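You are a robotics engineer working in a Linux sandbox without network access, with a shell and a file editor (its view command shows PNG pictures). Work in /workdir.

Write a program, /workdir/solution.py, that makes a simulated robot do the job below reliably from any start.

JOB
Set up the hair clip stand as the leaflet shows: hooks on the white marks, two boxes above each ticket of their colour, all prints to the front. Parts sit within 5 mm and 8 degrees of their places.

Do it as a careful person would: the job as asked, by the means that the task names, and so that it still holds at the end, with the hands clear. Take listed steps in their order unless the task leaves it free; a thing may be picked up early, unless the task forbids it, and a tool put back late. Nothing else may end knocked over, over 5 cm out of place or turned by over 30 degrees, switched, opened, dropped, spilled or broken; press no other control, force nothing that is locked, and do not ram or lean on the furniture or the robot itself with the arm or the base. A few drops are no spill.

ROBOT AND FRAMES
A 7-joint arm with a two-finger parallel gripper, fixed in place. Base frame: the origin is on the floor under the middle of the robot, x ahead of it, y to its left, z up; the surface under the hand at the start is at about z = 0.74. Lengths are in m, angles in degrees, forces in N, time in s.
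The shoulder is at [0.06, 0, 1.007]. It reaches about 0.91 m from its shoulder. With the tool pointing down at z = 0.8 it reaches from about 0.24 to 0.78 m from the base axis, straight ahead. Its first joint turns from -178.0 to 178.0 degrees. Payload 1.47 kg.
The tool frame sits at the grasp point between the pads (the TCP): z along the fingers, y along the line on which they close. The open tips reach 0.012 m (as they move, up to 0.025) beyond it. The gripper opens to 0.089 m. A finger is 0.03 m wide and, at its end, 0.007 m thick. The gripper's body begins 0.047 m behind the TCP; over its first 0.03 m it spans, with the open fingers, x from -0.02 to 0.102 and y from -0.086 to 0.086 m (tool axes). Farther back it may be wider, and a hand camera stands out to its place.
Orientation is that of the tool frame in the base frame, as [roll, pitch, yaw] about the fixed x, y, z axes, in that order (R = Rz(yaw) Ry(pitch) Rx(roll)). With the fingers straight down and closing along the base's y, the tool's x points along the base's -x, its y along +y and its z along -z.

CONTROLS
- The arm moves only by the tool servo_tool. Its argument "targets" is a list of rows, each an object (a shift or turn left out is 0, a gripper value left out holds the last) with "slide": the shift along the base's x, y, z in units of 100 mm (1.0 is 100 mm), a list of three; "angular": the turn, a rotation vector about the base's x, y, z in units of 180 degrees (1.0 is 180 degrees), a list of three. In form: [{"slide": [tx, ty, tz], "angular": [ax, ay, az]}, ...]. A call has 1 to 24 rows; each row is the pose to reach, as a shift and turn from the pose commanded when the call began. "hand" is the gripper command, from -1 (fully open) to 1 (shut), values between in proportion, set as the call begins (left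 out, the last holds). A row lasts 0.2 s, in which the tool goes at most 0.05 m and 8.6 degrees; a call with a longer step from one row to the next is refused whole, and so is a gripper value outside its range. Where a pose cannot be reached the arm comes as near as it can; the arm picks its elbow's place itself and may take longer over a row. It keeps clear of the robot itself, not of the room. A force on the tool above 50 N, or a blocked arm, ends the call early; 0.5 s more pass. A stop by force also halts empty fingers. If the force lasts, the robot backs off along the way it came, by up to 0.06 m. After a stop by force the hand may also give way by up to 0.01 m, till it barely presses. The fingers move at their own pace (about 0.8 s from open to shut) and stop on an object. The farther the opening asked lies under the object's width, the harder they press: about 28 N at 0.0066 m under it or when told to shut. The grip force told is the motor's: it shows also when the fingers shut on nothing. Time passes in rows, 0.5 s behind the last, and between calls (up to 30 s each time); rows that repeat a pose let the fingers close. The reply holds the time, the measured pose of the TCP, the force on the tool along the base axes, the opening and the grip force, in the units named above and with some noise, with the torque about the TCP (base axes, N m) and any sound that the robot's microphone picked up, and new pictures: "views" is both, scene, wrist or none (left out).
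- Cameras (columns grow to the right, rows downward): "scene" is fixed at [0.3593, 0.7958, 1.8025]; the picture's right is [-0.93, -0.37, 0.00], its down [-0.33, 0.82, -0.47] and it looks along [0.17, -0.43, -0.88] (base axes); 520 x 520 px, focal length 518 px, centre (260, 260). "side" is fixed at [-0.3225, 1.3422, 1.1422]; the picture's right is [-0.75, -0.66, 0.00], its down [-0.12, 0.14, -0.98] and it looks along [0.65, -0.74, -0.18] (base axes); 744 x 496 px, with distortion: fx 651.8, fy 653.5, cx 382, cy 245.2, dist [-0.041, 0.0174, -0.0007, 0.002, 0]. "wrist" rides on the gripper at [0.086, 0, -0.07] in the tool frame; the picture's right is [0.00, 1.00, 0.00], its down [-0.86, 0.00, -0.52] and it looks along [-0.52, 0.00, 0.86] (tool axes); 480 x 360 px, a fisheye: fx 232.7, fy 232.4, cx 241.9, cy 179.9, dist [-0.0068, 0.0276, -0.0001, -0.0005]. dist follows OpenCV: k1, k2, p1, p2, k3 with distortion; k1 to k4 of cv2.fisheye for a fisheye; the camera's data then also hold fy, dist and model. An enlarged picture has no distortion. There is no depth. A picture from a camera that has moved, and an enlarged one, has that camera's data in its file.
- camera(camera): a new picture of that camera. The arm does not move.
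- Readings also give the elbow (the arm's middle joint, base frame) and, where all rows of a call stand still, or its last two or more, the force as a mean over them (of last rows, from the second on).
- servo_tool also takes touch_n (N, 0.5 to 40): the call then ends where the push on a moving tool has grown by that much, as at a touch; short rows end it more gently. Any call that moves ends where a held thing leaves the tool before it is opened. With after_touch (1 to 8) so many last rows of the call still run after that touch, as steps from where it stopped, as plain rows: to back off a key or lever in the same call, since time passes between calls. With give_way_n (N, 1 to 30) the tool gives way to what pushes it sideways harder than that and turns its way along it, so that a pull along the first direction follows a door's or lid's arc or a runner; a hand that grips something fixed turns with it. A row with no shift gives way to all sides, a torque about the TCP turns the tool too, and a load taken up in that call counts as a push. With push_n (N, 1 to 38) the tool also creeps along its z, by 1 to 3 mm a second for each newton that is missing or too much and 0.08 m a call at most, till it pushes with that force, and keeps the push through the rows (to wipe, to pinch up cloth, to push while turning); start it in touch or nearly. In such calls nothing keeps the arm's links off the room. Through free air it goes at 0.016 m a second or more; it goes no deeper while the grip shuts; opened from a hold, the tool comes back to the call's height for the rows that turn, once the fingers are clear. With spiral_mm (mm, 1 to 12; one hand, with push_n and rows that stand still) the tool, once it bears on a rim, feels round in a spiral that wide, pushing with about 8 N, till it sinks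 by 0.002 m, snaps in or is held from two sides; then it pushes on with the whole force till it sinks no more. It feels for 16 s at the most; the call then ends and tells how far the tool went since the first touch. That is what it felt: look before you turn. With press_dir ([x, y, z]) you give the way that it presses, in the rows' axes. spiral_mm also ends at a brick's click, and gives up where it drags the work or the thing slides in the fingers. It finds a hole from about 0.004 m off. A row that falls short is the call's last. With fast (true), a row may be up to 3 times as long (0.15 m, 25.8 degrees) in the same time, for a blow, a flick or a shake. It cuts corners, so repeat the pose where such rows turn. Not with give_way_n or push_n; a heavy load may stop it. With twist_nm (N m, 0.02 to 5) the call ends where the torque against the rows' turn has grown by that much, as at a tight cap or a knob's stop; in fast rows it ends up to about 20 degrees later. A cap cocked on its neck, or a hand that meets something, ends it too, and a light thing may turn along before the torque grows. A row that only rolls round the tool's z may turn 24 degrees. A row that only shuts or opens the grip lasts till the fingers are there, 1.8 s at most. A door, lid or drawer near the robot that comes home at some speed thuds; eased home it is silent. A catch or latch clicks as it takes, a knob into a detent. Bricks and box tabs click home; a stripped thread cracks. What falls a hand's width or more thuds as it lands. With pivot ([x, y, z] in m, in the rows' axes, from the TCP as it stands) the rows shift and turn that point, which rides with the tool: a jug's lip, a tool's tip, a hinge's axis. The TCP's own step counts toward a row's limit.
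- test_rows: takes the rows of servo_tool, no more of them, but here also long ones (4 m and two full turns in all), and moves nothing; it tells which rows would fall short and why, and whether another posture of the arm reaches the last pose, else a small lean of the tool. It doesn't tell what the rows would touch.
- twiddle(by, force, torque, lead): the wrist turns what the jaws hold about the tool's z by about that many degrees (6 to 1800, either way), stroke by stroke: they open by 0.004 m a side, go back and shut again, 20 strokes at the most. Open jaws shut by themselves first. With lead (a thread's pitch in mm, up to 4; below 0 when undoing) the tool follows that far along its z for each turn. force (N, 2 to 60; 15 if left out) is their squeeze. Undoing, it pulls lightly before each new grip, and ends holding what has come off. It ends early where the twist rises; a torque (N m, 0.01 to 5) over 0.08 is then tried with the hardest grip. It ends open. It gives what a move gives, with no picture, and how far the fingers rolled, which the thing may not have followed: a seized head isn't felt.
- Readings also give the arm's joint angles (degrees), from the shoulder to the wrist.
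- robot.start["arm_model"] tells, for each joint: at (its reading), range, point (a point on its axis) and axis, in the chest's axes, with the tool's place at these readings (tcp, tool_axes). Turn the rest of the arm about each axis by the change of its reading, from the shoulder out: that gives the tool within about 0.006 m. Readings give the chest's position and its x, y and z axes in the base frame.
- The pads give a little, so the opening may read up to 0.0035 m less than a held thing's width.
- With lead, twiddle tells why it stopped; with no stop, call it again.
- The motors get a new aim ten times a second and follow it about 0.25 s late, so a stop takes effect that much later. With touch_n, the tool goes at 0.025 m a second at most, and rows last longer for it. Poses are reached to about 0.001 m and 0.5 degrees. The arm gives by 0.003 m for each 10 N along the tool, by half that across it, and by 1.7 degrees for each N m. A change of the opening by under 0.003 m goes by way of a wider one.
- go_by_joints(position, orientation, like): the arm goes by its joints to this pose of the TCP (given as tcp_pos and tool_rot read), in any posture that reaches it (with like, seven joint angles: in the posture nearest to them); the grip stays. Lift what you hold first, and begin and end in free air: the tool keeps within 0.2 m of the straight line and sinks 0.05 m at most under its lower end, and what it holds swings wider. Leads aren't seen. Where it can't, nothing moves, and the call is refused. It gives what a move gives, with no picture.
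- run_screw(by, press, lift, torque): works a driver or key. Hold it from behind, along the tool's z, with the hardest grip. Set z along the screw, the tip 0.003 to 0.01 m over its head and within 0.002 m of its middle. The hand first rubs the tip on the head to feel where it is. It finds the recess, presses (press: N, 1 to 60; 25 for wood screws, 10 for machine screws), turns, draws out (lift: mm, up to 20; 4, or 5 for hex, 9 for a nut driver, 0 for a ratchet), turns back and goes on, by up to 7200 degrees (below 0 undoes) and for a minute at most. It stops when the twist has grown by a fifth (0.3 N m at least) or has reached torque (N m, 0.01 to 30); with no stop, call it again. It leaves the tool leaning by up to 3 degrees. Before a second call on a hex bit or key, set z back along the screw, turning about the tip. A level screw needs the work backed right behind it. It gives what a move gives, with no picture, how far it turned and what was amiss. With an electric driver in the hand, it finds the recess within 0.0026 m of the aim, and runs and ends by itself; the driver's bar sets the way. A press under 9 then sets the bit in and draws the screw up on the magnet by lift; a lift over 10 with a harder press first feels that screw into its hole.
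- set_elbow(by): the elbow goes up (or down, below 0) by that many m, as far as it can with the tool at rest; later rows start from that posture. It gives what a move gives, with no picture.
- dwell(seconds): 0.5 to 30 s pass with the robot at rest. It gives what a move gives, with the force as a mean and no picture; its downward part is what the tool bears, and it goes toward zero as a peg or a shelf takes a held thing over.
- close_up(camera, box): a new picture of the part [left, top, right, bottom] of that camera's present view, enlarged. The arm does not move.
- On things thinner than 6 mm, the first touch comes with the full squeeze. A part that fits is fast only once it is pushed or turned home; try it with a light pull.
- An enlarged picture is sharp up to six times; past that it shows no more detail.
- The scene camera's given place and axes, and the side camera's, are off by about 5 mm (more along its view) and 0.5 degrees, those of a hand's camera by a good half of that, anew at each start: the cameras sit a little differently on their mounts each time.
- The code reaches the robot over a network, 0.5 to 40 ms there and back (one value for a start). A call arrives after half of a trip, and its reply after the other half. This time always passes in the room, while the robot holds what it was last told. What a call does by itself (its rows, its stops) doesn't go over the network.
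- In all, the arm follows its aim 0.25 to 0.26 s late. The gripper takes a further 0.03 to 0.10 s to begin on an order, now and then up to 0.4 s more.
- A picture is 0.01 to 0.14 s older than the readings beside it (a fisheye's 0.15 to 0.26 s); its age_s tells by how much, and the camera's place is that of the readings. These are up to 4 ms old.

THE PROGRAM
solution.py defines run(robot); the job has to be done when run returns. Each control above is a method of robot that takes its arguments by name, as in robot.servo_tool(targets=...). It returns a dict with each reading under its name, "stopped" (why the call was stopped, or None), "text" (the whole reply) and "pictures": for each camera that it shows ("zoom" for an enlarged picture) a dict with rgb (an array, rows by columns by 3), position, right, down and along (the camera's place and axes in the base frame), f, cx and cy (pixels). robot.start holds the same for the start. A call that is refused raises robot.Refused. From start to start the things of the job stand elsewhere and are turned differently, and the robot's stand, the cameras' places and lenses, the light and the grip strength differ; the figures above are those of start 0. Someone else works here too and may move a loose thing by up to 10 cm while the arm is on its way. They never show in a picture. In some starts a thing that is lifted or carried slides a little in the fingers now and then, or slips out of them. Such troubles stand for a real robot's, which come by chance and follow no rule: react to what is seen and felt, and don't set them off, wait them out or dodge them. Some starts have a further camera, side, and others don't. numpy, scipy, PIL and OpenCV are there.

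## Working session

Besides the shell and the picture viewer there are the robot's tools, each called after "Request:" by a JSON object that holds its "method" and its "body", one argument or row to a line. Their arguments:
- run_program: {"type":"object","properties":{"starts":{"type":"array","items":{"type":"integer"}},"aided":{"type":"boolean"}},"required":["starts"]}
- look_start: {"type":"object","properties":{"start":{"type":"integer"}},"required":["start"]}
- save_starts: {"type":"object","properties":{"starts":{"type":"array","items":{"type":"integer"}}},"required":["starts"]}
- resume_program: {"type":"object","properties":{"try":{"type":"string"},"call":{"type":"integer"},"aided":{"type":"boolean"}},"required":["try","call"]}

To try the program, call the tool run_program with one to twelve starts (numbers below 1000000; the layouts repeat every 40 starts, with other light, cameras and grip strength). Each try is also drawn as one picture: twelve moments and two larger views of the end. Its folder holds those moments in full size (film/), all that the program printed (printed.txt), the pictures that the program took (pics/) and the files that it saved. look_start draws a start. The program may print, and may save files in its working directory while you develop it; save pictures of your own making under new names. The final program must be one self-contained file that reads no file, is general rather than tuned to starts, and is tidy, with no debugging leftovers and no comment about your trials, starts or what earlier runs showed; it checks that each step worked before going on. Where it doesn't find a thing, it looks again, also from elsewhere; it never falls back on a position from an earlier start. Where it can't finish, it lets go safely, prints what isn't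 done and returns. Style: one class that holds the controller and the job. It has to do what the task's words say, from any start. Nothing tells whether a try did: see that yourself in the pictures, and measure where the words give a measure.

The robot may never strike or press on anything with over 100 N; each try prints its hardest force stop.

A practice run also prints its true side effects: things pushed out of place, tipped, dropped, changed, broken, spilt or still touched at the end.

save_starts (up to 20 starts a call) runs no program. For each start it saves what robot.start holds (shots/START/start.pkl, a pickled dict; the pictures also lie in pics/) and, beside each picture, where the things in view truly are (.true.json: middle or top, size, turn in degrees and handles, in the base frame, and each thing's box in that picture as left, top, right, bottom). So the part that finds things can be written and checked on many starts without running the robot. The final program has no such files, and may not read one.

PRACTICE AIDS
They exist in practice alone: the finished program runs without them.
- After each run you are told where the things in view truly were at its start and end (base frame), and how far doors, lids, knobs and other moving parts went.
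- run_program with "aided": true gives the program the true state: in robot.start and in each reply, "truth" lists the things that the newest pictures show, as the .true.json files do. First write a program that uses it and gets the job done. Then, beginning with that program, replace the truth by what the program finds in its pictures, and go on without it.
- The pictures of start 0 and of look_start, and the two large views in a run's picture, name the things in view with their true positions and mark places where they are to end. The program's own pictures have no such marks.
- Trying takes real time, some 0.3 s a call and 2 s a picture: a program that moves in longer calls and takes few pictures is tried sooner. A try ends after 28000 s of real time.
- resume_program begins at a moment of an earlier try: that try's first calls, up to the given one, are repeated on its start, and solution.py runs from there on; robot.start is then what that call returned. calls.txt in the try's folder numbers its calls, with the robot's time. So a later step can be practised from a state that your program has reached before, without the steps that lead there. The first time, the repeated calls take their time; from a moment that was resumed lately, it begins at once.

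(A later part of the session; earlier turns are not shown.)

```bash
cd /workdir && cat src/g_job.py | head -520
```

```text
# ---------------------------------------------------------------- the controller and the job

class HairClipStand:
    """Drives the arm, keeps track of the parts on the table, and does the leaflet's steps.

    A step that goes wrong raises RuntimeError, and is tried again from a new look.
    """

    def __init__(self, robot):
        self.robot, self.arm = robot, read_arm(robot.start)
        self.note(robot.start)
        self.aim = self.tool
        self.camera_on_tool = invert(self.tool) @ read_view(robot.start['pictures']['wrist']).given
        self.mount_error = np.eye(4)
        self.table_rgb = self.table = self.bare = self.free_radius = self.stand = None
        self.step = self.in_work = self.held = self.held_width = self.hold = None
        self.parts, self.steps = [], []

    # ------------------------------------------------------------ moving

    def note(self, reply):
        self.tool = shift(*np.multiply(reply['tcp_pos'], 1000)) @ turn('xyz', reply['tool_rot'])
        self.joints, self.opening = np.array(reply['joint angles']), reply['opening'] * 1000
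        return reply

    def moved(self, reply):
        """Takes in a move's readings and makes sure that a held part is still there."""
        self.note(reply)
        if self.held:
            self.held.came_from, self.held.pose = self.held.pose, self.tool @ invert(self.hold)
            if self.opening < 0.5 * self.held_width:
                self.aim, lost, self.held = self.tool, self.held, None
                raise RuntimeError(f'the {lost.kind} slipped out of the fingers')
        return reply['stopped']

    def jump(self, pose, joints):
        """Goes to a pose in free air by the joints, which also ends closest to it."""
        try:
            reply = self.robot.go_by_joints(
                position=list(pose[:3, 3] / 1000), like=list(joints),
                orientation=list(Rotation.from_matrix(pose[:3, :3]).as_euler('xyz', degrees=True)))
        except self.robot.Refused as refusal:
            raise RuntimeError(f'a move was refused: {refusal}') from refusal
        self.aim = pose
        if self.moved(reply) or difference(self.tool, pose)[0] > 6:
            self.aim = self.tool
            raise RuntimeError('a move through free air was stopped')

    def slide(self, poses, touch=None, pace=15.0):
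        """Follows straight lines through the poses; with touch (N), tells whether a touch ended it."""
        start, path = self.aim, [self.aim]
        for pose in poses:
            distance, angle = difference(path[-1], pose)
            count, origin = max(1, int(np.ceil(max(distance / pace, angle / 5)))), path[-1]
            path += [blend(origin, pose, k / count) for k in range(1, count + 1)]
        rows = [{'slide': list((pose[:3, 3] - start[:3, 3]) / 100),
                 'angular': list(to_step(pose @ invert(start))[3:] / np.pi)} for pose in path[1:25]]
        reply = self.robot.servo_tool(targets=rows, **({'touch_n': touch} if touch else {}))
        self.aim = path[len(rows)]
        if self.moved(reply):
            passed = [blend(a, b, share) for a, b in zip(path, path[1:]) for share in np.linspace(0, 1, 30)]
            self.aim = min(passed, key=lambda pose: np.linalg.norm(pose[:3, 3] - self.tool[:3, 3]))
            if not touch:
                raise RuntimeError('the hand met something on its way')
            return True
        return self.slide(path[25:], touch, pace) if len(path) > 25 else False

    def trim(self):
        """Takes out what the arm has left between its aim and its place."""
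        for _ in range(2):
            miss = self.aim[:3, 3] - self.tool[:3, 3]
            if not 0.7 < np.linalg.norm(miss) < 5:
                break
            self.moved(self.robot.servo_tool(targets=[{'slide': list(0.8 * miss / 100)}] * 2))

    def line_up(self, pose):
        """Comes to a nearby pose in free air as exactly as the arm can."""
        (joints,), (strain,) = inverse(self.arm, pose[None], self.joints[None])
        if np.isinf(strain) or difference(self.tool, pose)[1] > 20:
            raise RuntimeError('the hand cannot be lined up')
        self.jump(pose, joints)
        self.trim()

    def set_opening(self, opening):
        hand = float(np.clip(1 - opening / 44.5, -1, 1))
        self.note(self.robot.servo_tool(targets=[{}], hand=hand))

    def obstacles(self, but=None):
        """The table, the robot's own column and every part that is not in the hand."""
        x, y, z = self.arm.shoulder
        room = solids(np.eye(4), [block(-1500, 1500, -1500, 1500, TABLE_Z - 100, TABLE_Z),
                                  block(x - 80, x + 80, y - 80, y + 80, TABLE_Z, z + 70)])
        others = [solids(part.pose, part.shape.body) for part in self.parts if part not in (but, self.held)]
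        return tuple(map(np.concatenate, zip(room, *others)))

    def leeway(self, joints):
        """Tool poses for rows of joint angles, and the least gap of hand, load and arm at each."""
        poses, obstacles = forward(self.arm, joints)[0], self.obstacles()
        gaps = np.minimum(clearance(poses, hand_blocks(self.opening), obstacles),
                          arm_clearance(self.arm, joints, obstacles))
        if self.held:
            gaps = np.minimum(gaps, clearance(poses @ invert(self.hold), self.held.shape.body, obstacles))
        return poses, gaps

    def way_margin(self, stops):
        """The least ratio of room left to room needed, on a way by the joints through these postures."""
        weights = np.array([1, 1, 1, 1, 0.4, 0.4, 0.25]) / 1.2
        joints = np.concatenate([np.linspace(a, b, int(np.abs((b - a) * weights).max()) + 2)
                                 for a, b in zip(stops, stops[1:])])
        poses, gaps = self.leeway(joints)
        needed = np.full(len(gaps), 35.0)
        for end in (0, -1):
            away = np.linalg.norm(poses[:, :3, 3] - poses[end, :3, 3], axis=1)
            needed = np.minimum(needed, 0.7 * max(gaps[end], 4) + 0.15 * away)
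        return (gaps / needed).min()

    def raised(self, joints, height):
        """A posture with the tool lifted to a height, and drawn in as far as the reach asks."""
        pose = forward(self.arm, joints[None])[0][0]
        inward = unit((self.arm.shoulder - pose[:3, 3]) * [1, 1, 0])
        options = np.array([shift(*inward * pull + [0, 0, max(0, height - pose[2, 3])]) @ pose
                            for pull in (0, 25, 50, 100, 150, 200, 250)])
        found, strain = inverse(self.arm, options, np.tile(joints, (len(options), 1)))
        usable = np.isfinite(strain) & (np.abs(found - joints).max(1) < 90)
        return found[usable.argmax()] if usable.any() else joints

    def clearest(self, ways):
        """The first of the ways that has room enough, else the one that has the most, with its margin."""
        best = None, -np.inf
        for way in ways:
            best = max(best, (way, self.way_margin(way)), key=lambda choice: choice[1])
            if best[1] >= 1:
                break
        return best

    def lead_out(self, joints):
        """A posture near this one, back along the tool or to a side, from which the way up is free."""
        pose = forward(self.arm, joints[None])[0][0]
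        offsets = [-distance * pose[:3, 2] for distance in (60, 120, 180)]
        offsets += [apply(turn('z', heading), [distance, 0, 10]) for distance in (60, 130) for heading in range(0, 360, 45)]
        poses = np.array([shift(*offset) @ pose for offset in offsets])
        found, strain = inverse(self.arm, poses, np.tile(joints, (len(poses), 1)))
        stops = [joints, *found[np.isfinite(strain)]]
        return self.clearest([joints, stop, self.raised(stop, TABLE_Z + 380)] for stop in stops)[0][1]

    def ways_between(self, start, end):
        """Ways from one posture to another, from the straight one to ever higher ones."""
        yield [start, end]
        for height in TABLE_Z + np.array([160, 220, 280, 340, 400, 460]):
            up, over = self.raised(start, height), self.raised(end, height)
            yield from ([start, up, end], [start, over, end], [start, up, over, end])

    def ways_to(self, joints):
        """Ways to a posture: plain ones, then ones that first get out from under things, and in under them last."""
        yield from self.ways_between(self.joints, joints)
        for way in self.ways_between(self.lead_out(self.joints), self.lead_out(joints)):
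            yield [self.joints, *way, joints]

    def travel(self, pose, joints):
        """Goes to a pose by the lowest way that keeps clear of everything known."""
        for _ in range(4):
            if self.leeway(self.joints[None])[1][0] > 8 or self.slide([shift(z=20) @ self.aim], touch=4):
                break
        way, margin = self.clearest(self.ways_to(joints))
        if margin < 0.3:
            raise RuntimeError('there is no clear way')
        stops = []
        for a, b in zip(way, way[1:]):
            stops += list(np.linspace(a, b, int(np.ceil(np.abs(b - a)[:6].max() / 75 - 0.01)) + 1)[1:])
        for stop in stops[:-1]:
            self.jump(forward(self.arm, stop[None])[0][0], stop)
        self.jump(pose, joints)

    # ------------------------------------------------------------ looking

    def wrist_view(self, picture):
        view = read_view(picture)
        view.camera, view.tool, view.opening = view.given @ self.mount_error, self.tool, self.opening
        return view

    def look(self):
        """A picture from the hand, once the arm has come to rest."""
        reply = self.robot.servo_tool(targets=[{}], views='wrist')
        self.moved(reply)
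        return self.wrist_view(reply['pictures']['wrist'])

    def zoom(self, view, points, margin=12.0):
        """An enlarged picture of the points in the view just taken."""
        pixels, size = project(view, points), np.array(view.rgb.shape[1::-1])
        half = np.clip(np.ptp(pixels, axis=0).max() / 2 + margin, 40, 120)
        centre = np.clip((pixels.min(0) + pixels.max(0)) / 2, half, size - half)
        reply = self.robot.close_up(camera='wrist', box=[float(edge) for edge in np.r_[centre - half, centre + half]])
        return self.wrist_view(reply['pictures']['zoom'])

    def look_at(self, target, heading, tilt, distance):
        """Looks at a point from as nearly as it can the given way: heading and tilt of the line of sight."""
        options = list(itertools.product((0, -25, 25, -50, 50, 180), (0, -12, -24, 10), range(0, 360, 45), (1, 1.25)))
        sights = np.array([turn('z', heading + swing) @ turn('y', -tilt - nod) @ DOWN for swing, nod, _, _ in options])
        poses = np.array([shift(*target) @ sight @ turn('z', 90 + roll) @ shift(z=-distance * scale)
                          for sight, (_, _, roll, scale) in zip(sights, options)]) @ invert(self.camera_on_tool)
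        lean = np.degrees(np.arccos(np.clip(-poses[:, 2, 2], -1, 1)))
        costs = (np.degrees(np.arccos(np.clip(sights[:, :3, 2] @ sights[0, :3, 2], -1, 1))) / 6 + lean / 25
                 + [4 * (scale - 1) for *_, scale in options])
        wrists = poses[:, :3, 3] - 150 * poses[:, :3, 2]
        indoors = on_table(wrists, self.table, 70) | (np.linalg.norm((wrists - self.arm.shoulder)[:, :2], axis=1) < 500)
        poses, costs = poses[indoors & (lean < 65)], costs[indoors & (lean < 65)]
        joints, strain = postures(self.arm, poses)
        costs += strain + np.abs(joints - self.joints).max(1) / 150
        costs[self.leeway(joints)[1] < 25] = np.inf
        if not np.isfinite(costs).any():
            raise RuntimeError('there is no place to look from')
        self.travel(poses[costs.argmin()], joints[costs.argmin()])
        return self.look()

    def heading_of(self, point):
        return np.degrees(np.arctan2(*(point - self.arm.shoulder)[1::-1]))

    def read_colours(self, views, covered=()):
        for view in views:
            if not hasattr(view, 'colours'):
                view.colours = colour_maps(view.rgb, self.table_rgb)
            view.open = open_pixels(view, covered)

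    def others(self, part):
        return [other for other in self.parts if other is not part]

    def of_kind(self, *kinds):
        return [part for part in self.parts if part.kind in kinds]

    def loose(self, kind, colour):
        return [part for part in self.of_kind(kind) if part.colour == colour and not part.mounted]

    def look_closely(self, part):
        """A picture of a part from where the hand is, and an enlarged one."""
        view = self.look()
        return [view, self.zoom(view, apply(part.pose, part.shape.points))]

    def look_around(self, target, distance, tilt=22, swings=(70, 180, -70)):
        """Pictures of a place from several sides."""
        return [self.look_at(target, self.heading_of(target) + swing, tilt, distance) for swing in swings]

    def refit(self, part, views, slack, least=0.55, **options):
        """Fits a part to the views, and tells whether it is about where it was taken to be."""
        before = part.pose
        fit_edges([part], views, slack, self.others(part), **options)
        if part.support < least:
            part.pose = before
        elif part is self.stand:
            pose, part.pose = part.pose, before
            self.shift_stand(pose)
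        return part.support >= least

    def turn_to_print(self, part, views):
        """Turns a part's model round if the views show its print on the other side; tells if it did."""
        wrong = print_evidence(views, part, self.parts) < -0.06
        if wrong:
            part.pose = part.pose @ turn('z', 180)
        return wrong

    # ------------------------------------------------------------ finding the parts

    def find(self, views, kind, colour=None, wanted=1, centre=None, radius=None):
        """The best few places of a kind of part, over the whole table or, from close views, about a centre."""
        close = centre is not None and kind in HOLDERS
        if centre is None:
            centre, radius = (self.table.min(0) + self.table.max(0)) / 2, np.ptp(self.table, axis=0).max() / 2
        taken = [part for part in self.parts if HOLDERS.get(kind) != part.kind and HOLDERS.get(part.kind) != kind
                 and not part.mounted and part is not self.held]

        def allowed(places):
            free = on_table(places, self.table, -40 if kind == 'leaflet' else -10)
            return free & (distance_to(places + [0, 0, 5], bodies_of(taken)).min(-1) > 4) if taken else free

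        found = [part for rest in RESTS.get(kind, [np.eye(4)])
                 for part in candidates(views, kind, colour, rest, centre, radius, allowed, 2 + 2 * wanted)]
        for part in found:
            fit_edges([part], views, LOOSE if close else STANDING, self.parts if close else self.of_kind('stand'))
        best = []
        for part in sorted(found, key=lambda part: -part.score - part.support):
            sure = part.score + part.support > (1.3 if close else 0.9) and (not close or part.support > SURE[kind])
            if sure and all(apart(part, other) for other in best + self.of_kind(kind)):
                best.append(part)
        for part in best[:wanted]:
            if kind in ('box', 'sign', 'leaflet') and part.pose[:2, 1] @ (part.pose[:3, 3] - self.arm.shoulder)[:2] < 0:
                part.pose = part.pose @ turn('z', 180)
        return best[:wanted]

    def find_fallen(self, views, kind, colour, centre):
        """The likeliest place, if there is any, of a part that rests any way up on the things known."""
        obstacles = self.obstacles()
        found = tumbled(views, kind, colour, centre, self.table, obstacles)
        for part in found:
            part.astray = True
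            fit_edges([part], views, TUMBLED, self.parts)
        found = [part for part in found if -7 < clearance([part.pose], part.shape.body, obstacles)[0] < 5
                 and part.support > 0.45 and all(apart(part, other) for other in self.of_kind(kind))]
        return sorted(found, key=lambda part: -part.support - 0.15 * part.score)[:1]

    def sweep(self, radius, height):
        """Pictures of the whole table from an arc high above it."""
        scene = read_view(self.robot.start['pictures']['scene'])
        green = table_pixels(scene.rgb)
        self.table_rgb = np.median(scene.rgb[green], axis=0)
        rays = np.c_[(np.argwhere(green)[::20, ::-1] - scene.centre) / scene.focal, np.ones(green.sum())[::20]]
        rays = rays @ scene.camera[:3, :3].T
        points = scene.camera[:3, 3] + rays * (TABLE_Z - scene.camera[2, 3]) / rays[:, 2:]
        right, left = np.percentile([self.heading_of(point) for point in points], [2, 98])
        views = []
        for heading in np.linspace(left - 10, right + 10, 5):
            pose = (shift(*self.arm.shoulder[:2]) @ turn('z', heading) @ shift(radius, 0, TABLE_Z + height)
                    @ turn('y', -35) @ turn('z', 180) @ DOWN)
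            self.travel(pose, postures(self.arm, [pose])[0][0])
            views.append(self.look())
        self.table_rgb = np.median(np.concatenate([view.rgb[table_pixels(view.rgb)] for view in views]), axis=0)
        return views

    def survey(self, radius, height):
        """Finds the things on the table, measures the stand, and lists the steps by its tickets."""
        views = self.sweep(radius, height)
        self.parts = []
        self.read_colours(views)
        self.bare, self.free_radius = bare_table(views)
        self.table = cv2.convexHull(self.bare[:, :2].astype(np.float32))[:, 0]
        for kind in ('stand', 'leaflet'):
            self.parts += self.find(views, kind)
            self.read_colours(views, self.parts)
        if not self.of_kind('stand'):
            raise RuntimeError('the stand was not found')
        self.stand, = self.of_kind('stand')
        self.study_stand(views)
        tickets = self.read_tickets()
        for kind in ('carton', 'hook holder', 'sign'):
            self.parts += self.find(views, kind)
        for sign in self.of_kind('sign'):
            self.parts += self.find(views, 'sign holder', centre=middle_of(sign), radius=130)
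        for kind in ('bar holder', 'bar'):
            self.parts += self.find(views, kind)
        for kind in ('box', 'sign', 'hook'):
            for part in self.of_kind(HOLDERS[kind]) or self.of_kind(kind):
                self.take_stock(middle_of(part), kind)
        self.steps = list_steps(tickets)

    def take_stock(self, place, kind):
        """Looks closely round a place, and there finds anew the loose parts of a kind, and their holder.

        If any are missing, it looks again from lower down, also for parts that have fallen over.
        """
        target, distance = np.r_[place[:2], TABLE_Z + 25], 240 if kind == 'hook' else 310
        views = self.look_around(target, distance)
        known = self.parts
        self.parts = [part for part in known if part.mounted or part.kind not in (kind, HOLDERS[kind])
                      or np.linalg.norm((middle_of(part) - place)[:2]) > 170]
        for again in (False, True):
            self.read_colours(views, self.of_kind('stand', 'leaflet'))
            if not self.of_kind(HOLDERS[kind]):
                self.parts += (self.find(views, HOLDERS[kind], centre=place, radius=200)
                               or [part for part in known if part.kind == HOLDERS[kind]])
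            for colour in self.missing(kind):
                self.parts += self.find(views, kind, colour, self.missing(kind)[colour], place, 200)
            fallen = [part for colour in self.missing(kind) for part in self.find_fallen(views, kind, colour, place)]
            if again or not self.missing(kind):
                self.parts += [part for part in fallen if part.support > SURE[kind]]
                break
            views += self.look_around(middle_of(fallen[0]) if fallen else target, distance, 42, (-90, 0, 90, 180))
        for part in self.of_kind(kind):
            if not part.mounted:
                self.turn_to_print(part, views)

    def missing(self, kind):
        """How many parts of a kind have yet to be found, by colour."""
        return STOCK[kind] - Counter(part.colour for part in self.of_kind(kind))

    def search(self, step):
        """Looks for a step's part where it may have got lost, then at its holder, the stand and all over the table."""
        places = step.trail + [middle_of(part) for part in self.of_kind(HOLDERS[step.kind]) + [self.stand]]
        places += [apply(shift(*self.arm.shoulder) @ turn('z', heading), [radius, 0, 0])
                   for radius, stride in ((450, 30), (700, 20)) for heading in range(-180, 180, stride)]
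        done = []
        for place in places:
            if not self.missing(step.kind)[step.colour]:
                return
            if on_table(place, self.table, -60) and all(np.linalg.norm((place - old)[:2]) > 130 for old in done):
                done.append(place)
                self.take_stock(place, step.kind)

    def find_stand(self):
        """Finds the stand near its last place, and takes what is on it along."""
        stand = self.stand
        views = self.look_around(apply(stand.pose, [0, 0, 70]), 420)
        self.read_colours(views, self.of_kind('leaflet'))
        known, self.parts = self.parts, self.of_kind('leaflet')
        found = self.find(views, 'stand', centre=middle_of(stand), radius=160)
        self.parts = known
        if not found:
            raise RuntimeError('the stand was not found')
        self.shift_stand(found[0].pose)

    def shift_stand(self, pose):
        change = pose @ invert(self.stand.pose)
        for part in self.parts:
            if part.mounted or part is self.stand:
                part.pose = change @ part.pose

    def heading_on_stand(self, axis):
        return np.degrees(np.arctan2(self.stand.pose[1, axis], self.stand.pose[0, axis]))

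    def study_stand(self, far_views):
        """Measures the stand, and with it the hand camera's true place."""
        target, front = apply(self.stand.pose, [0, 0, 70]), self.heading_on_stand(1)
        swings = sorted((0, 90, 180, 270), key=lambda swing: (self.heading_of(target) - front - swing) % 360)
        views = [self.look_at(target, front + swing, 30, 330) for swing in swings]
        error = fit_edges([self.stand], views + far_views, [10, 10, 1, 0.05, 0.05, 5],
                          mount_slack=[3, 3, 4, 0.4, 0.4, 0.4], reaches=(8, 6, 4, 3, 2, 1.5, 1, 1, 1))
        if min(edge_support(self.stand, [view], [self.stand])[0] for view in views) < 0.6:
            raise RuntimeError('the stand could not be measured')
        self.mount_error = self.mount_error @ error

    def read_tickets(self):
        """The colour of the ticket under each mark."""
        view = self.look_at(apply(self.stand.pose, [0, -72, 25]), self.heading_on_stand(1), 40, 230)
        self.read_colours([view])
        if not self.refit(self.stand, [view], LEVEL):
            raise RuntimeError('the stand is not where it was')

        def match(x, colour):
            pixels = project(view, apply(self.stand.pose, patch(x - 26, x + 26, -75.3, 24, 31)))
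            return sample(view.colours[colour], pixels[None]).mean()

        order = max(itertools.permutations(BOX_COLOURS), key=lambda colours: sum(map(match, MARKS, colours)))
        return dict(zip(MARKS, order))

    # ------------------------------------------------------------ planning a grasp

    def rate(self, poses, opening, obstacles):
        """For rows of tool poses close to each other, a cost by their gaps and strain, and the first postures."""
        gaps = clearance(poses.reshape(-1, 4, 4), hand_blocks(opening), obstacles, 8).reshape(poses.shape[:2])
        costs, first = gap_costs(gaps.min(1)), np.zeros((len(poses), 7))
        clear = np.isfinite(costs)
        if clear.any():
            first[clear], strain = postures(self.arm, poses[clear, 0])
            for column in range(poses.shape[1]):
                joints, more = inverse(self.arm, poses[clear, column], first[clear])
                usable = (np.abs(joints - first[clear]).max(1) < 60) & (arm_clearance(self.arm, joints, obstacles) > 5)
                strain = np.where(usable, np.maximum(strain, more), np.inf)
            costs[clear] += strain + lean_costs(poses[clear, 0])
        return costs, first

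    def rate_route(self, part, holds, width, route):
        """Costs and first postures for taking a part along a route with these holds, and letting go."""
        poses = [pose @ holds for pose in route] + [route[-1] @ holds @ shift(z=-back) for back in (25, BACK_OFF)]
        return self.rate(np.stack(poses, 1), width + 2 * RELEASE_GAP, self.obstacles(but=part))

    def pick_options(self, part, spare=False):
        """Batches of the grips with which the hand can go down to a part, close on it alone and lift it."""
        batches, others = [], self.obstacles(but=part)
        for grips in GRIPS[part.kind] + SPARE_GRIPS[part.kind] * spare:
            picks = part.pose @ grips.reaches
            wrists = np.linalg.norm(picks[:, :3, 3] - 150 * picks[:, :3, 2] - self.arm.shoulder, axis=1)
            least = grips.costs + lean_costs(picks)
            order = np.argsort(least)
            order = order[(picks[order, 2, 2] < -0.45) & (wrists[order] < 745)]
            batches += [(least[order[i]], grips, order[i:i + 150]) for i in range(0, len(order), 150)]
        for least, grips, batch in sorted(batches, key=lambda batch: batch[0]):
            closing = hand_blocks(grips.opening, grips.opening - grips.width)
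            costs = grips.costs[batch] + gap_costs(clearance(part.pose @ grips.reaches[batch], closing, others, 8))
            batch, costs = batch[np.isfinite(costs)], costs[np.isfinite(costs)]
            if not len(batch):
                continue
            picks = part.pose @ grips.reaches[batch]
            stops = [picks @ shift(z=-back) for back in (BACK_OFF, 30, 12, 0)] + [shift(z=lift_for(part)) @ picks]
            more, joints = self.rate(np.stack(stops, 1), grips.opening, self.obstacles())
            usable = np.isfinite(more)
            if usable.any():
                yield Record(least=least, grips=grips, chosen=batch[usable], costs=(costs + more)[usable],
                             joints=joints[usable])

    def plan(self, part, route, options=None):
        """The best grip with which the part can be both picked up and taken along the route."""
        best = None
        for batch in options or self.pick_options(part):
            if best and best.cost < batch.least:
                break
            grips = batch.grips
            costs = batch.costs + self.rate_route(part, grips.holds[batch.chosen], grips.width, route)[0]
            i = costs.argmin()
            if costs[i] < (best.cost if best else np.inf):
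                best = Record(cost=costs[i], width=grips.width, opening=grips.opening, joints=batch.joints[i],
                              hold=grips.holds[batch.chosen[i]], reach=grips.reaches[batch.chosen[i]])
        return best

    def resting_routes(self, part):
        """Routes to roomy places nearby for setting a part down: upright if it can be, at last as it is."""
        heights = np.array([60, 25, SET_DOWN_GAP])
        if part.kind == 'sign':
            for holder, yaw in itertools.product(self.of_kind('sign holder'), (0, 180)):
                yield [shift(z=z) @ holder.pose @ turn('z', yaw) @ RESTS['sign'][0] for z in heights]
        reach = np.linalg.norm((self.bare - self.arm.shoulder)[:, :2], axis=1)
        costs = np.linalg.norm(self.bare - middle_of(part), axis=1) / 6 - np.minimum(self.free_radius, 150)
        usable = (self.free_radius > 55) & (self.bare[:, :2] % 70 == 0).all(1) & (reach > 330) & (reach < 660)
        spots, around = self.bare[usable][np.argsort(costs[usable])], bodies_of(self.others(part))
        for rest in SET_DOWN[part.kind] + [part.pose]:
            lowest = apply(rest, part.shape.points)[:, 2].min()
            rest = shift(*-apply(rest, part.shape.middle)[:2], -lowest) @ rest
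            places = np.array([shift(*spot) @ turn('z', yaw) @ rest for spot in spots for yaw in range(0, 360, 45)])
            for place in places[clearance(places, part.shape.body, around) > 35][:48]:
                if on_table(apply(place, part.shape.points), self.table, 40).all():
                    yield [shift(z=z) @ place for z in heights]

    # ------------------------------------------------------------ picking and placing

    def hover(self, part, route, spare):
        """Brings the open hand over a part, as a fresh look shows it, and returns the plan for its grasp."""
        for _ in range(4):
            plan, before = self.plan(part, route, self.pick_options(part, spare)), part.pose
            if not plan:
                raise RuntimeError(f'there is no way to grip the {part.kind}')
            self.set_opening(plan.opening)
            self.travel(part.pose @ plan.reach @ shift(z=-BACK_OFF), plan.joints)
            views = self.look_closely(part)
            seen = self.refit(part, views, LEVEL) or self.refit(part, views, LEVEL, reaches=WIDE_REACHES)
```

```bash
cd /workdir && sed -n 520,800p src/g_job.py; cat src/z_run.py
```

```text
            seen = self.refit(part, views, LEVEL) or self.refit(part, views, LEVEL, reaches=WIDE_REACHES)
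            if part.kind == 'sign':
                # From above the sign shows only its edge, which tells too little of where its ends are.
                seen &= difference(before, part.pose)[0] < 7
                part.pose = part.pose @ shift(x=(invert(part.pose) @ before)[0, 3])
            if not seen:
                raise RuntimeError(f'the {part.kind} is not where it was')
            if difference(before, part.pose)[0] < 5:
                return plan
        raise RuntimeError(f'the {part.kind} could not be measured')

    def pick(self, part, route, spare=False):
        """Grips a part in a way that suits the route, and lifts it; one on the stand only a little."""
        plan = self.hover(part, route, spare)
        pose = part.pose @ plan.reach
        self.line_up(pose @ shift(z=-30))
        if self.slide([pose], touch=5) and difference(self.tool, pose)[0] > 2:
            raise RuntimeError(f'the fingers met something beside the {part.kind}')
        self.trim()
        self.set_opening(0)
        if not -4.5 < self.opening - plan.width < 3:
            raise RuntimeError(f'the fingers did not close on the {part.kind}')
        miss = (invert(self.aim) @ self.tool)[:3, 3] * [1, 0, 1]
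        self.held, self.held_width, self.hold = part, plan.width, plan.hold @ shift(*miss)
        self.slide([shift(z=3 if part.mounted else lift_for(part)) @ self.aim], pace=12)

    def carry(self, route, above=0.0):
        """Takes the held part to the beginning of a route, or to a height above that."""
        (cost,), (joints,) = self.rate_route(self.held, self.hold[None], self.held_width, route)
        if not np.isfinite(cost):
            raise RuntimeError(f'the {self.held.kind} cannot be placed as it is held')
        pose = route[0] @ self.hold
        if above:
            joints = self.raised(joints, pose[2, 3] + above)
            pose = forward(self.arm, joints[None])[0][0]
        self.travel(pose, joints)

    def measure_held(self):
        """Finds out whether the held part has slid or turned between the pads; returns the pictures."""
        part, across, views = self.held, self.tool[:3, 1], self.look_closely(self.held)
        level = unit(np.cross(across, [0, 0, 1]) + 1e-3 * self.tool[:3, 0])
        axes = np.transpose([level, across, np.cross(level, across)])
        if not (self.refit(part, views, HELD[part.kind], axes=axes)
                or self.refit(part, views, [8, 0.1, 10, 0.1, 10, 0.1], 0.45, axes=axes, reaches=WIDE_REACHES)):
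            raise RuntimeError(f'the {part.kind} has shifted too far in the fingers')
        self.hold = invert(part.pose) @ self.tool
        return views

    def bring(self, step):
        """Takes the held part to the stand in two stages, looking at both after each."""
        for _ in range(3):
            self.carry(route_for(step, self.stand), above=130)
            views = self.measure_held()[:1]
            if self.turn_to_print(self.held, views):
                self.hold = invert(self.held.pose) @ self.tool
                continue
            if self.refit(self.stand, views, LEVEL):
                self.carry(route_for(step, self.stand))
                if self.refit(self.stand, self.measure_held(), LEVEL):
                    return
            self.find_stand()
        raise RuntimeError('the stand could not be measured')

    def insert(self, route):
        """Takes the held part along a route into its place, feeling to the sides if it catches."""
        kind = self.held.kind
        for nudge in NUDGES[kind]:
            poses = [shift(*route[-1][:3, :3] @ nudge) @ pose @ self.hold for pose in route]
            if kind == 'box':
                poses[3:] = [pose @ self.hold for pose in route[3:]]
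            self.line_up(poses[1])
            self.slide(poses[2:-1] + [shift(z=-1.5) @ poses[-1]], touch=4 if kind == 'box' else 7, pace=5)
            if difference(self.tool, poses[-1])[0] < NEAR_ENOUGH[kind]:
                return
            self.slide(poses[1:2], pace=5)
        self.slide(poses[:1], pace=5)
        raise RuntimeError(f'the {kind} did not go in')

    def release(self):
        self.held = None
        self.set_opening(self.held_width + 2 * RELEASE_GAP)
        self.slide([self.aim @ shift(z=-BACK_OFF)], pace=12)

    def set_down(self, route):
        """Lowers the held part at the end of a route, till it rests or the fingers all but touch, and lets go."""
        self.carry(route)
        self.line_up(route[1] @ self.hold)
        pose = route[-1] @ self.hold
        room, = clearance([pose], hand_blocks(self.held_width + 2 * RELEASE_GAP), self.obstacles())
        self.slide([shift(z=-min(room - 1, 2 * SET_DOWN_GAP)) @ pose], touch=4, pace=5)
        self.release()

    def put_aside(self):
        """Sets the held part down wherever that can be done as it is held."""
        for route in self.resting_routes(self.held):
            if np.isfinite(self.rate_route(self.held, self.hold[None], self.held_width, route)[0][0]):
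                return self.set_down(route)
        raise RuntimeError(f'there is no place to set the {self.held.kind} down')

    def let_go(self):
        """Lowers the held part where it is till it rests on something, and opens the hand."""
        self.slide([shift(z=TABLE_Z - self.aim[2, 3]) @ self.aim], touch=3, pace=8)
        self.release()

    def regrip(self, part, route):
        """Moves a part that cannot be taken along the route as it lies to where it can, or a step toward that."""
        start, options, chosen = part.pose, list(self.pick_options(part, spare=True)), None
        for aside in self.resting_routes(part) if options else []:
            if self.plan(part, aside, options):
                part.pose = shift(z=-SET_DOWN_GAP) @ aside[-1]
                helps, part.pose = self.plan(part, route), start
                chosen = aside if helps or not chosen else chosen
                if helps:
                    break
        if not chosen:
            raise RuntimeError(f'there is no way to grip the {part.kind}')
        self.pick(part, chosen, spare=True)
        self.set_down(chosen)

    # ------------------------------------------------------------ the job

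    def choose(self, step, route):
        """The loose part to use for a step: one that went astray, else the easiest to take."""
        parts, choices = self.loose(step.kind, step.colour), []
        for part in [part for part in parts if part.astray] or parts:
            for part.pose in [part.pose @ symmetry for symmetry in SYMMETRIES.get(part.kind, [np.eye(4)])]:
                choices.append((getattr(self.plan(part, route), 'cost', np.inf), -part.pose[2, 2], part, part.pose))
        if not choices:
            raise RuntimeError(f'no {step.kind} was found')
        *_, part, part.pose = min(choices, key=lambda choice: choice[:2])
        return part

    def mount(self, step):
        """Fetches a loose part for a step and puts it in its place."""
        route = route_for(step, self.stand)
        for _ in range(4):
            self.search(step)
            part = self.in_work = self.choose(step, route)
            if self.plan(part, route):
                break
            self.regrip(part, route)
            self.forget_part()
        else:
            raise RuntimeError(f'the {step.kind} could not be set right')
        self.pick(part, route)
        self.bring(step)
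        # From here on, even a part that slips may drop into its place; the inspection will tell.
        part.mounted, step.part = True, part
        self.insert(route_for(step, self.stand))
        self.release()

    def adjust(self, step):
        """Shifts a part that is on the stand, but not quite in its place."""
        part, seat = step.part, self.stand.pose @ seat_of(step, self.stand)
        if part.kind != 'box' and misfit(step, self.stand)[1] > 4:
            part.mounted, part.astray, step.part = False, True, None
            return self.mount(step)
        if part.kind == 'hook':
            seat = shift(*seat[:3, 3] - part.pose[:3, 3]) @ part.pose
        route = [shift(z=3) @ seat, seat]
        self.in_work = part
        self.pick(part, route)
        try:
            self.slide(route[:1] @ self.hold, touch=7, pace=4)
            self.trim()
            self.slide(route[1:] @ self.hold, touch=7, pace=4)
        finally:
            self.release()

    def locate_mounted(self, step, views):
        """Fits a step's part to the views, and tells whether it is on the stand."""
        part, fits = step.part, []
        for number, part.pose in enumerate(likely_poses(step, self.stand)):
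            fit_edges([part], views, MOUNTED[part.kind], self.others(part), axes=self.stand.pose[:3, :3],
                      reaches=(4, 3, 2, 1.5, 1, 1))
            if number == 0 and part.support > 0.75:
                return True
            colour = colour_support(views[::2], part, self.parts) - 0.6 if part.kind == 'box' else 0
            if all(apart(part, other, 12) for other in self.of_kind(part.kind) if other is not part):
                fits.append((part.support + colour - 0.01 * number, part.pose))
        merit, part.pose = max(fits, key=lambda fit: fit[0], default=(0, part.pose))
        return merit > 0.55

    def inspect(self):
        """Measures what is on the stand, and strikes out the steps whose part is gone.

        Hooks and boxes show best from the stand's ends, the bar and the sign from its front.
        """
        hooked = any(step.part for step in self.steps if step.kind == 'hook')
        steps = [step for step in self.steps if step.part and not (step.kind == 'bar' and hooked)]
        for _ in range(2):
            target, views = apply(self.stand.pose, [0, np.mean(ROWS), 150]), []
            swings = [0, 90, 180] if any(step.kind in ('bar', 'sign') for step in steps) else [0, 180]
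            for swing in swings[::1 if (self.tool[:3, 3] - target) @ self.stand.pose[:3, 0] < 0 else -1]:
                views.append(self.look_at(target, self.heading_on_stand(0) + swing, 36, 280))
                views.append(self.zoom(views[-1], apply(self.stand.pose, INSPECTED)))
            if self.refit(self.stand, views, LEVEL):
                break
            self.find_stand()
        else:
            raise RuntimeError('the stand could not be measured')
        self.read_colours(views[::2])
        for step in steps:
            if (step.base and not step.base.part) or not self.locate_mounted(step, views):
                print(f'the {step.name} is not on the stand')
                self.parts.remove(step.part)
                step.part, step.trail = None, [middle_of(step.part)]

    def forget_part(self):
        """Notes where the part in work was last, or was being carried, so that it is looked for there."""
        part, self.in_work = self.in_work, None
        ends = middle_of(part), apply(part.came_from, part.shape.middle)
        self.step.trail = list(np.linspace(*ends, 2 + int(np.linalg.norm(np.subtract(*ends)) / 250)))
        self.parts.remove(part)

    def free_hand(self):
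        """Gets the hand empty and away from the part in work."""
        if self.held:
            self.held.mounted, self.step.part = False, None
            self.put_aside()
        elif self.in_work:
            self.set_opening(max(self.opening, 30))
            self.slide([self.aim @ shift(z=-BACK_OFF)], touch=6)

    def recover(self):
        """Frees the hand after a mishap; a loose part that was in work has to be found anew."""
        for action in (self.free_hand, self.free_hand, self.let_go):
            try:
                action()
            except RuntimeError as trouble:
                print(trouble)
            if not self.held:
                break
        if self.in_work and not self.in_work.mounted and not self.held:
            self.forget_part()

    def attempt(self, action, *arguments):
        """Does an action, and clears up after it if it goes wrong."""
        try:
            action(*arguments)
        except RuntimeError as trouble:
            print(trouble)
            self.recover()
        self.in_work = None

    def next_step(self):
        """The first step that needs work and has tries left; none once a part cannot be mounted."""
        for step in self.steps:
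            if not step.part:
                return step if step.tries < 6 else None
            along, up, turned = misfit(step, self.stand)
            loaded = any(other.part for other in self.steps if other.base is step)
            askew = turned > 6.5 if step.kind == 'box' else up > 4
            slid = step.kind in ('hook', 'box') and abs(along) > (3.5 if loaded else 2.2)
            if step.tries < 6 and (askew or slid):
                return step

    def run(self):
        for radius, height in SWEEPS:
            if not self.steps:
                self.attempt(self.survey, radius, height)
        while not self.held and self.next_step():
            self.step = self.next_step()
            self.step.tries += 1
            self.attempt(self.adjust if self.step.part else self.mount, self.step)
            self.attempt(self.inspect)
        self.report()

    def report(self):
        if not self.steps:
            print('Nothing is done: the stand was not found.')
        for step in self.steps:
            along, up, turned = misfit(step, self.stand) if step.part else [np.inf] * 3
            if np.hypot(along, up) > 5 or turned > 8:
                print(f'Not done: the {step.name} is not in its place.')


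def run(robot):
    HairClipStand(robot).run()
```

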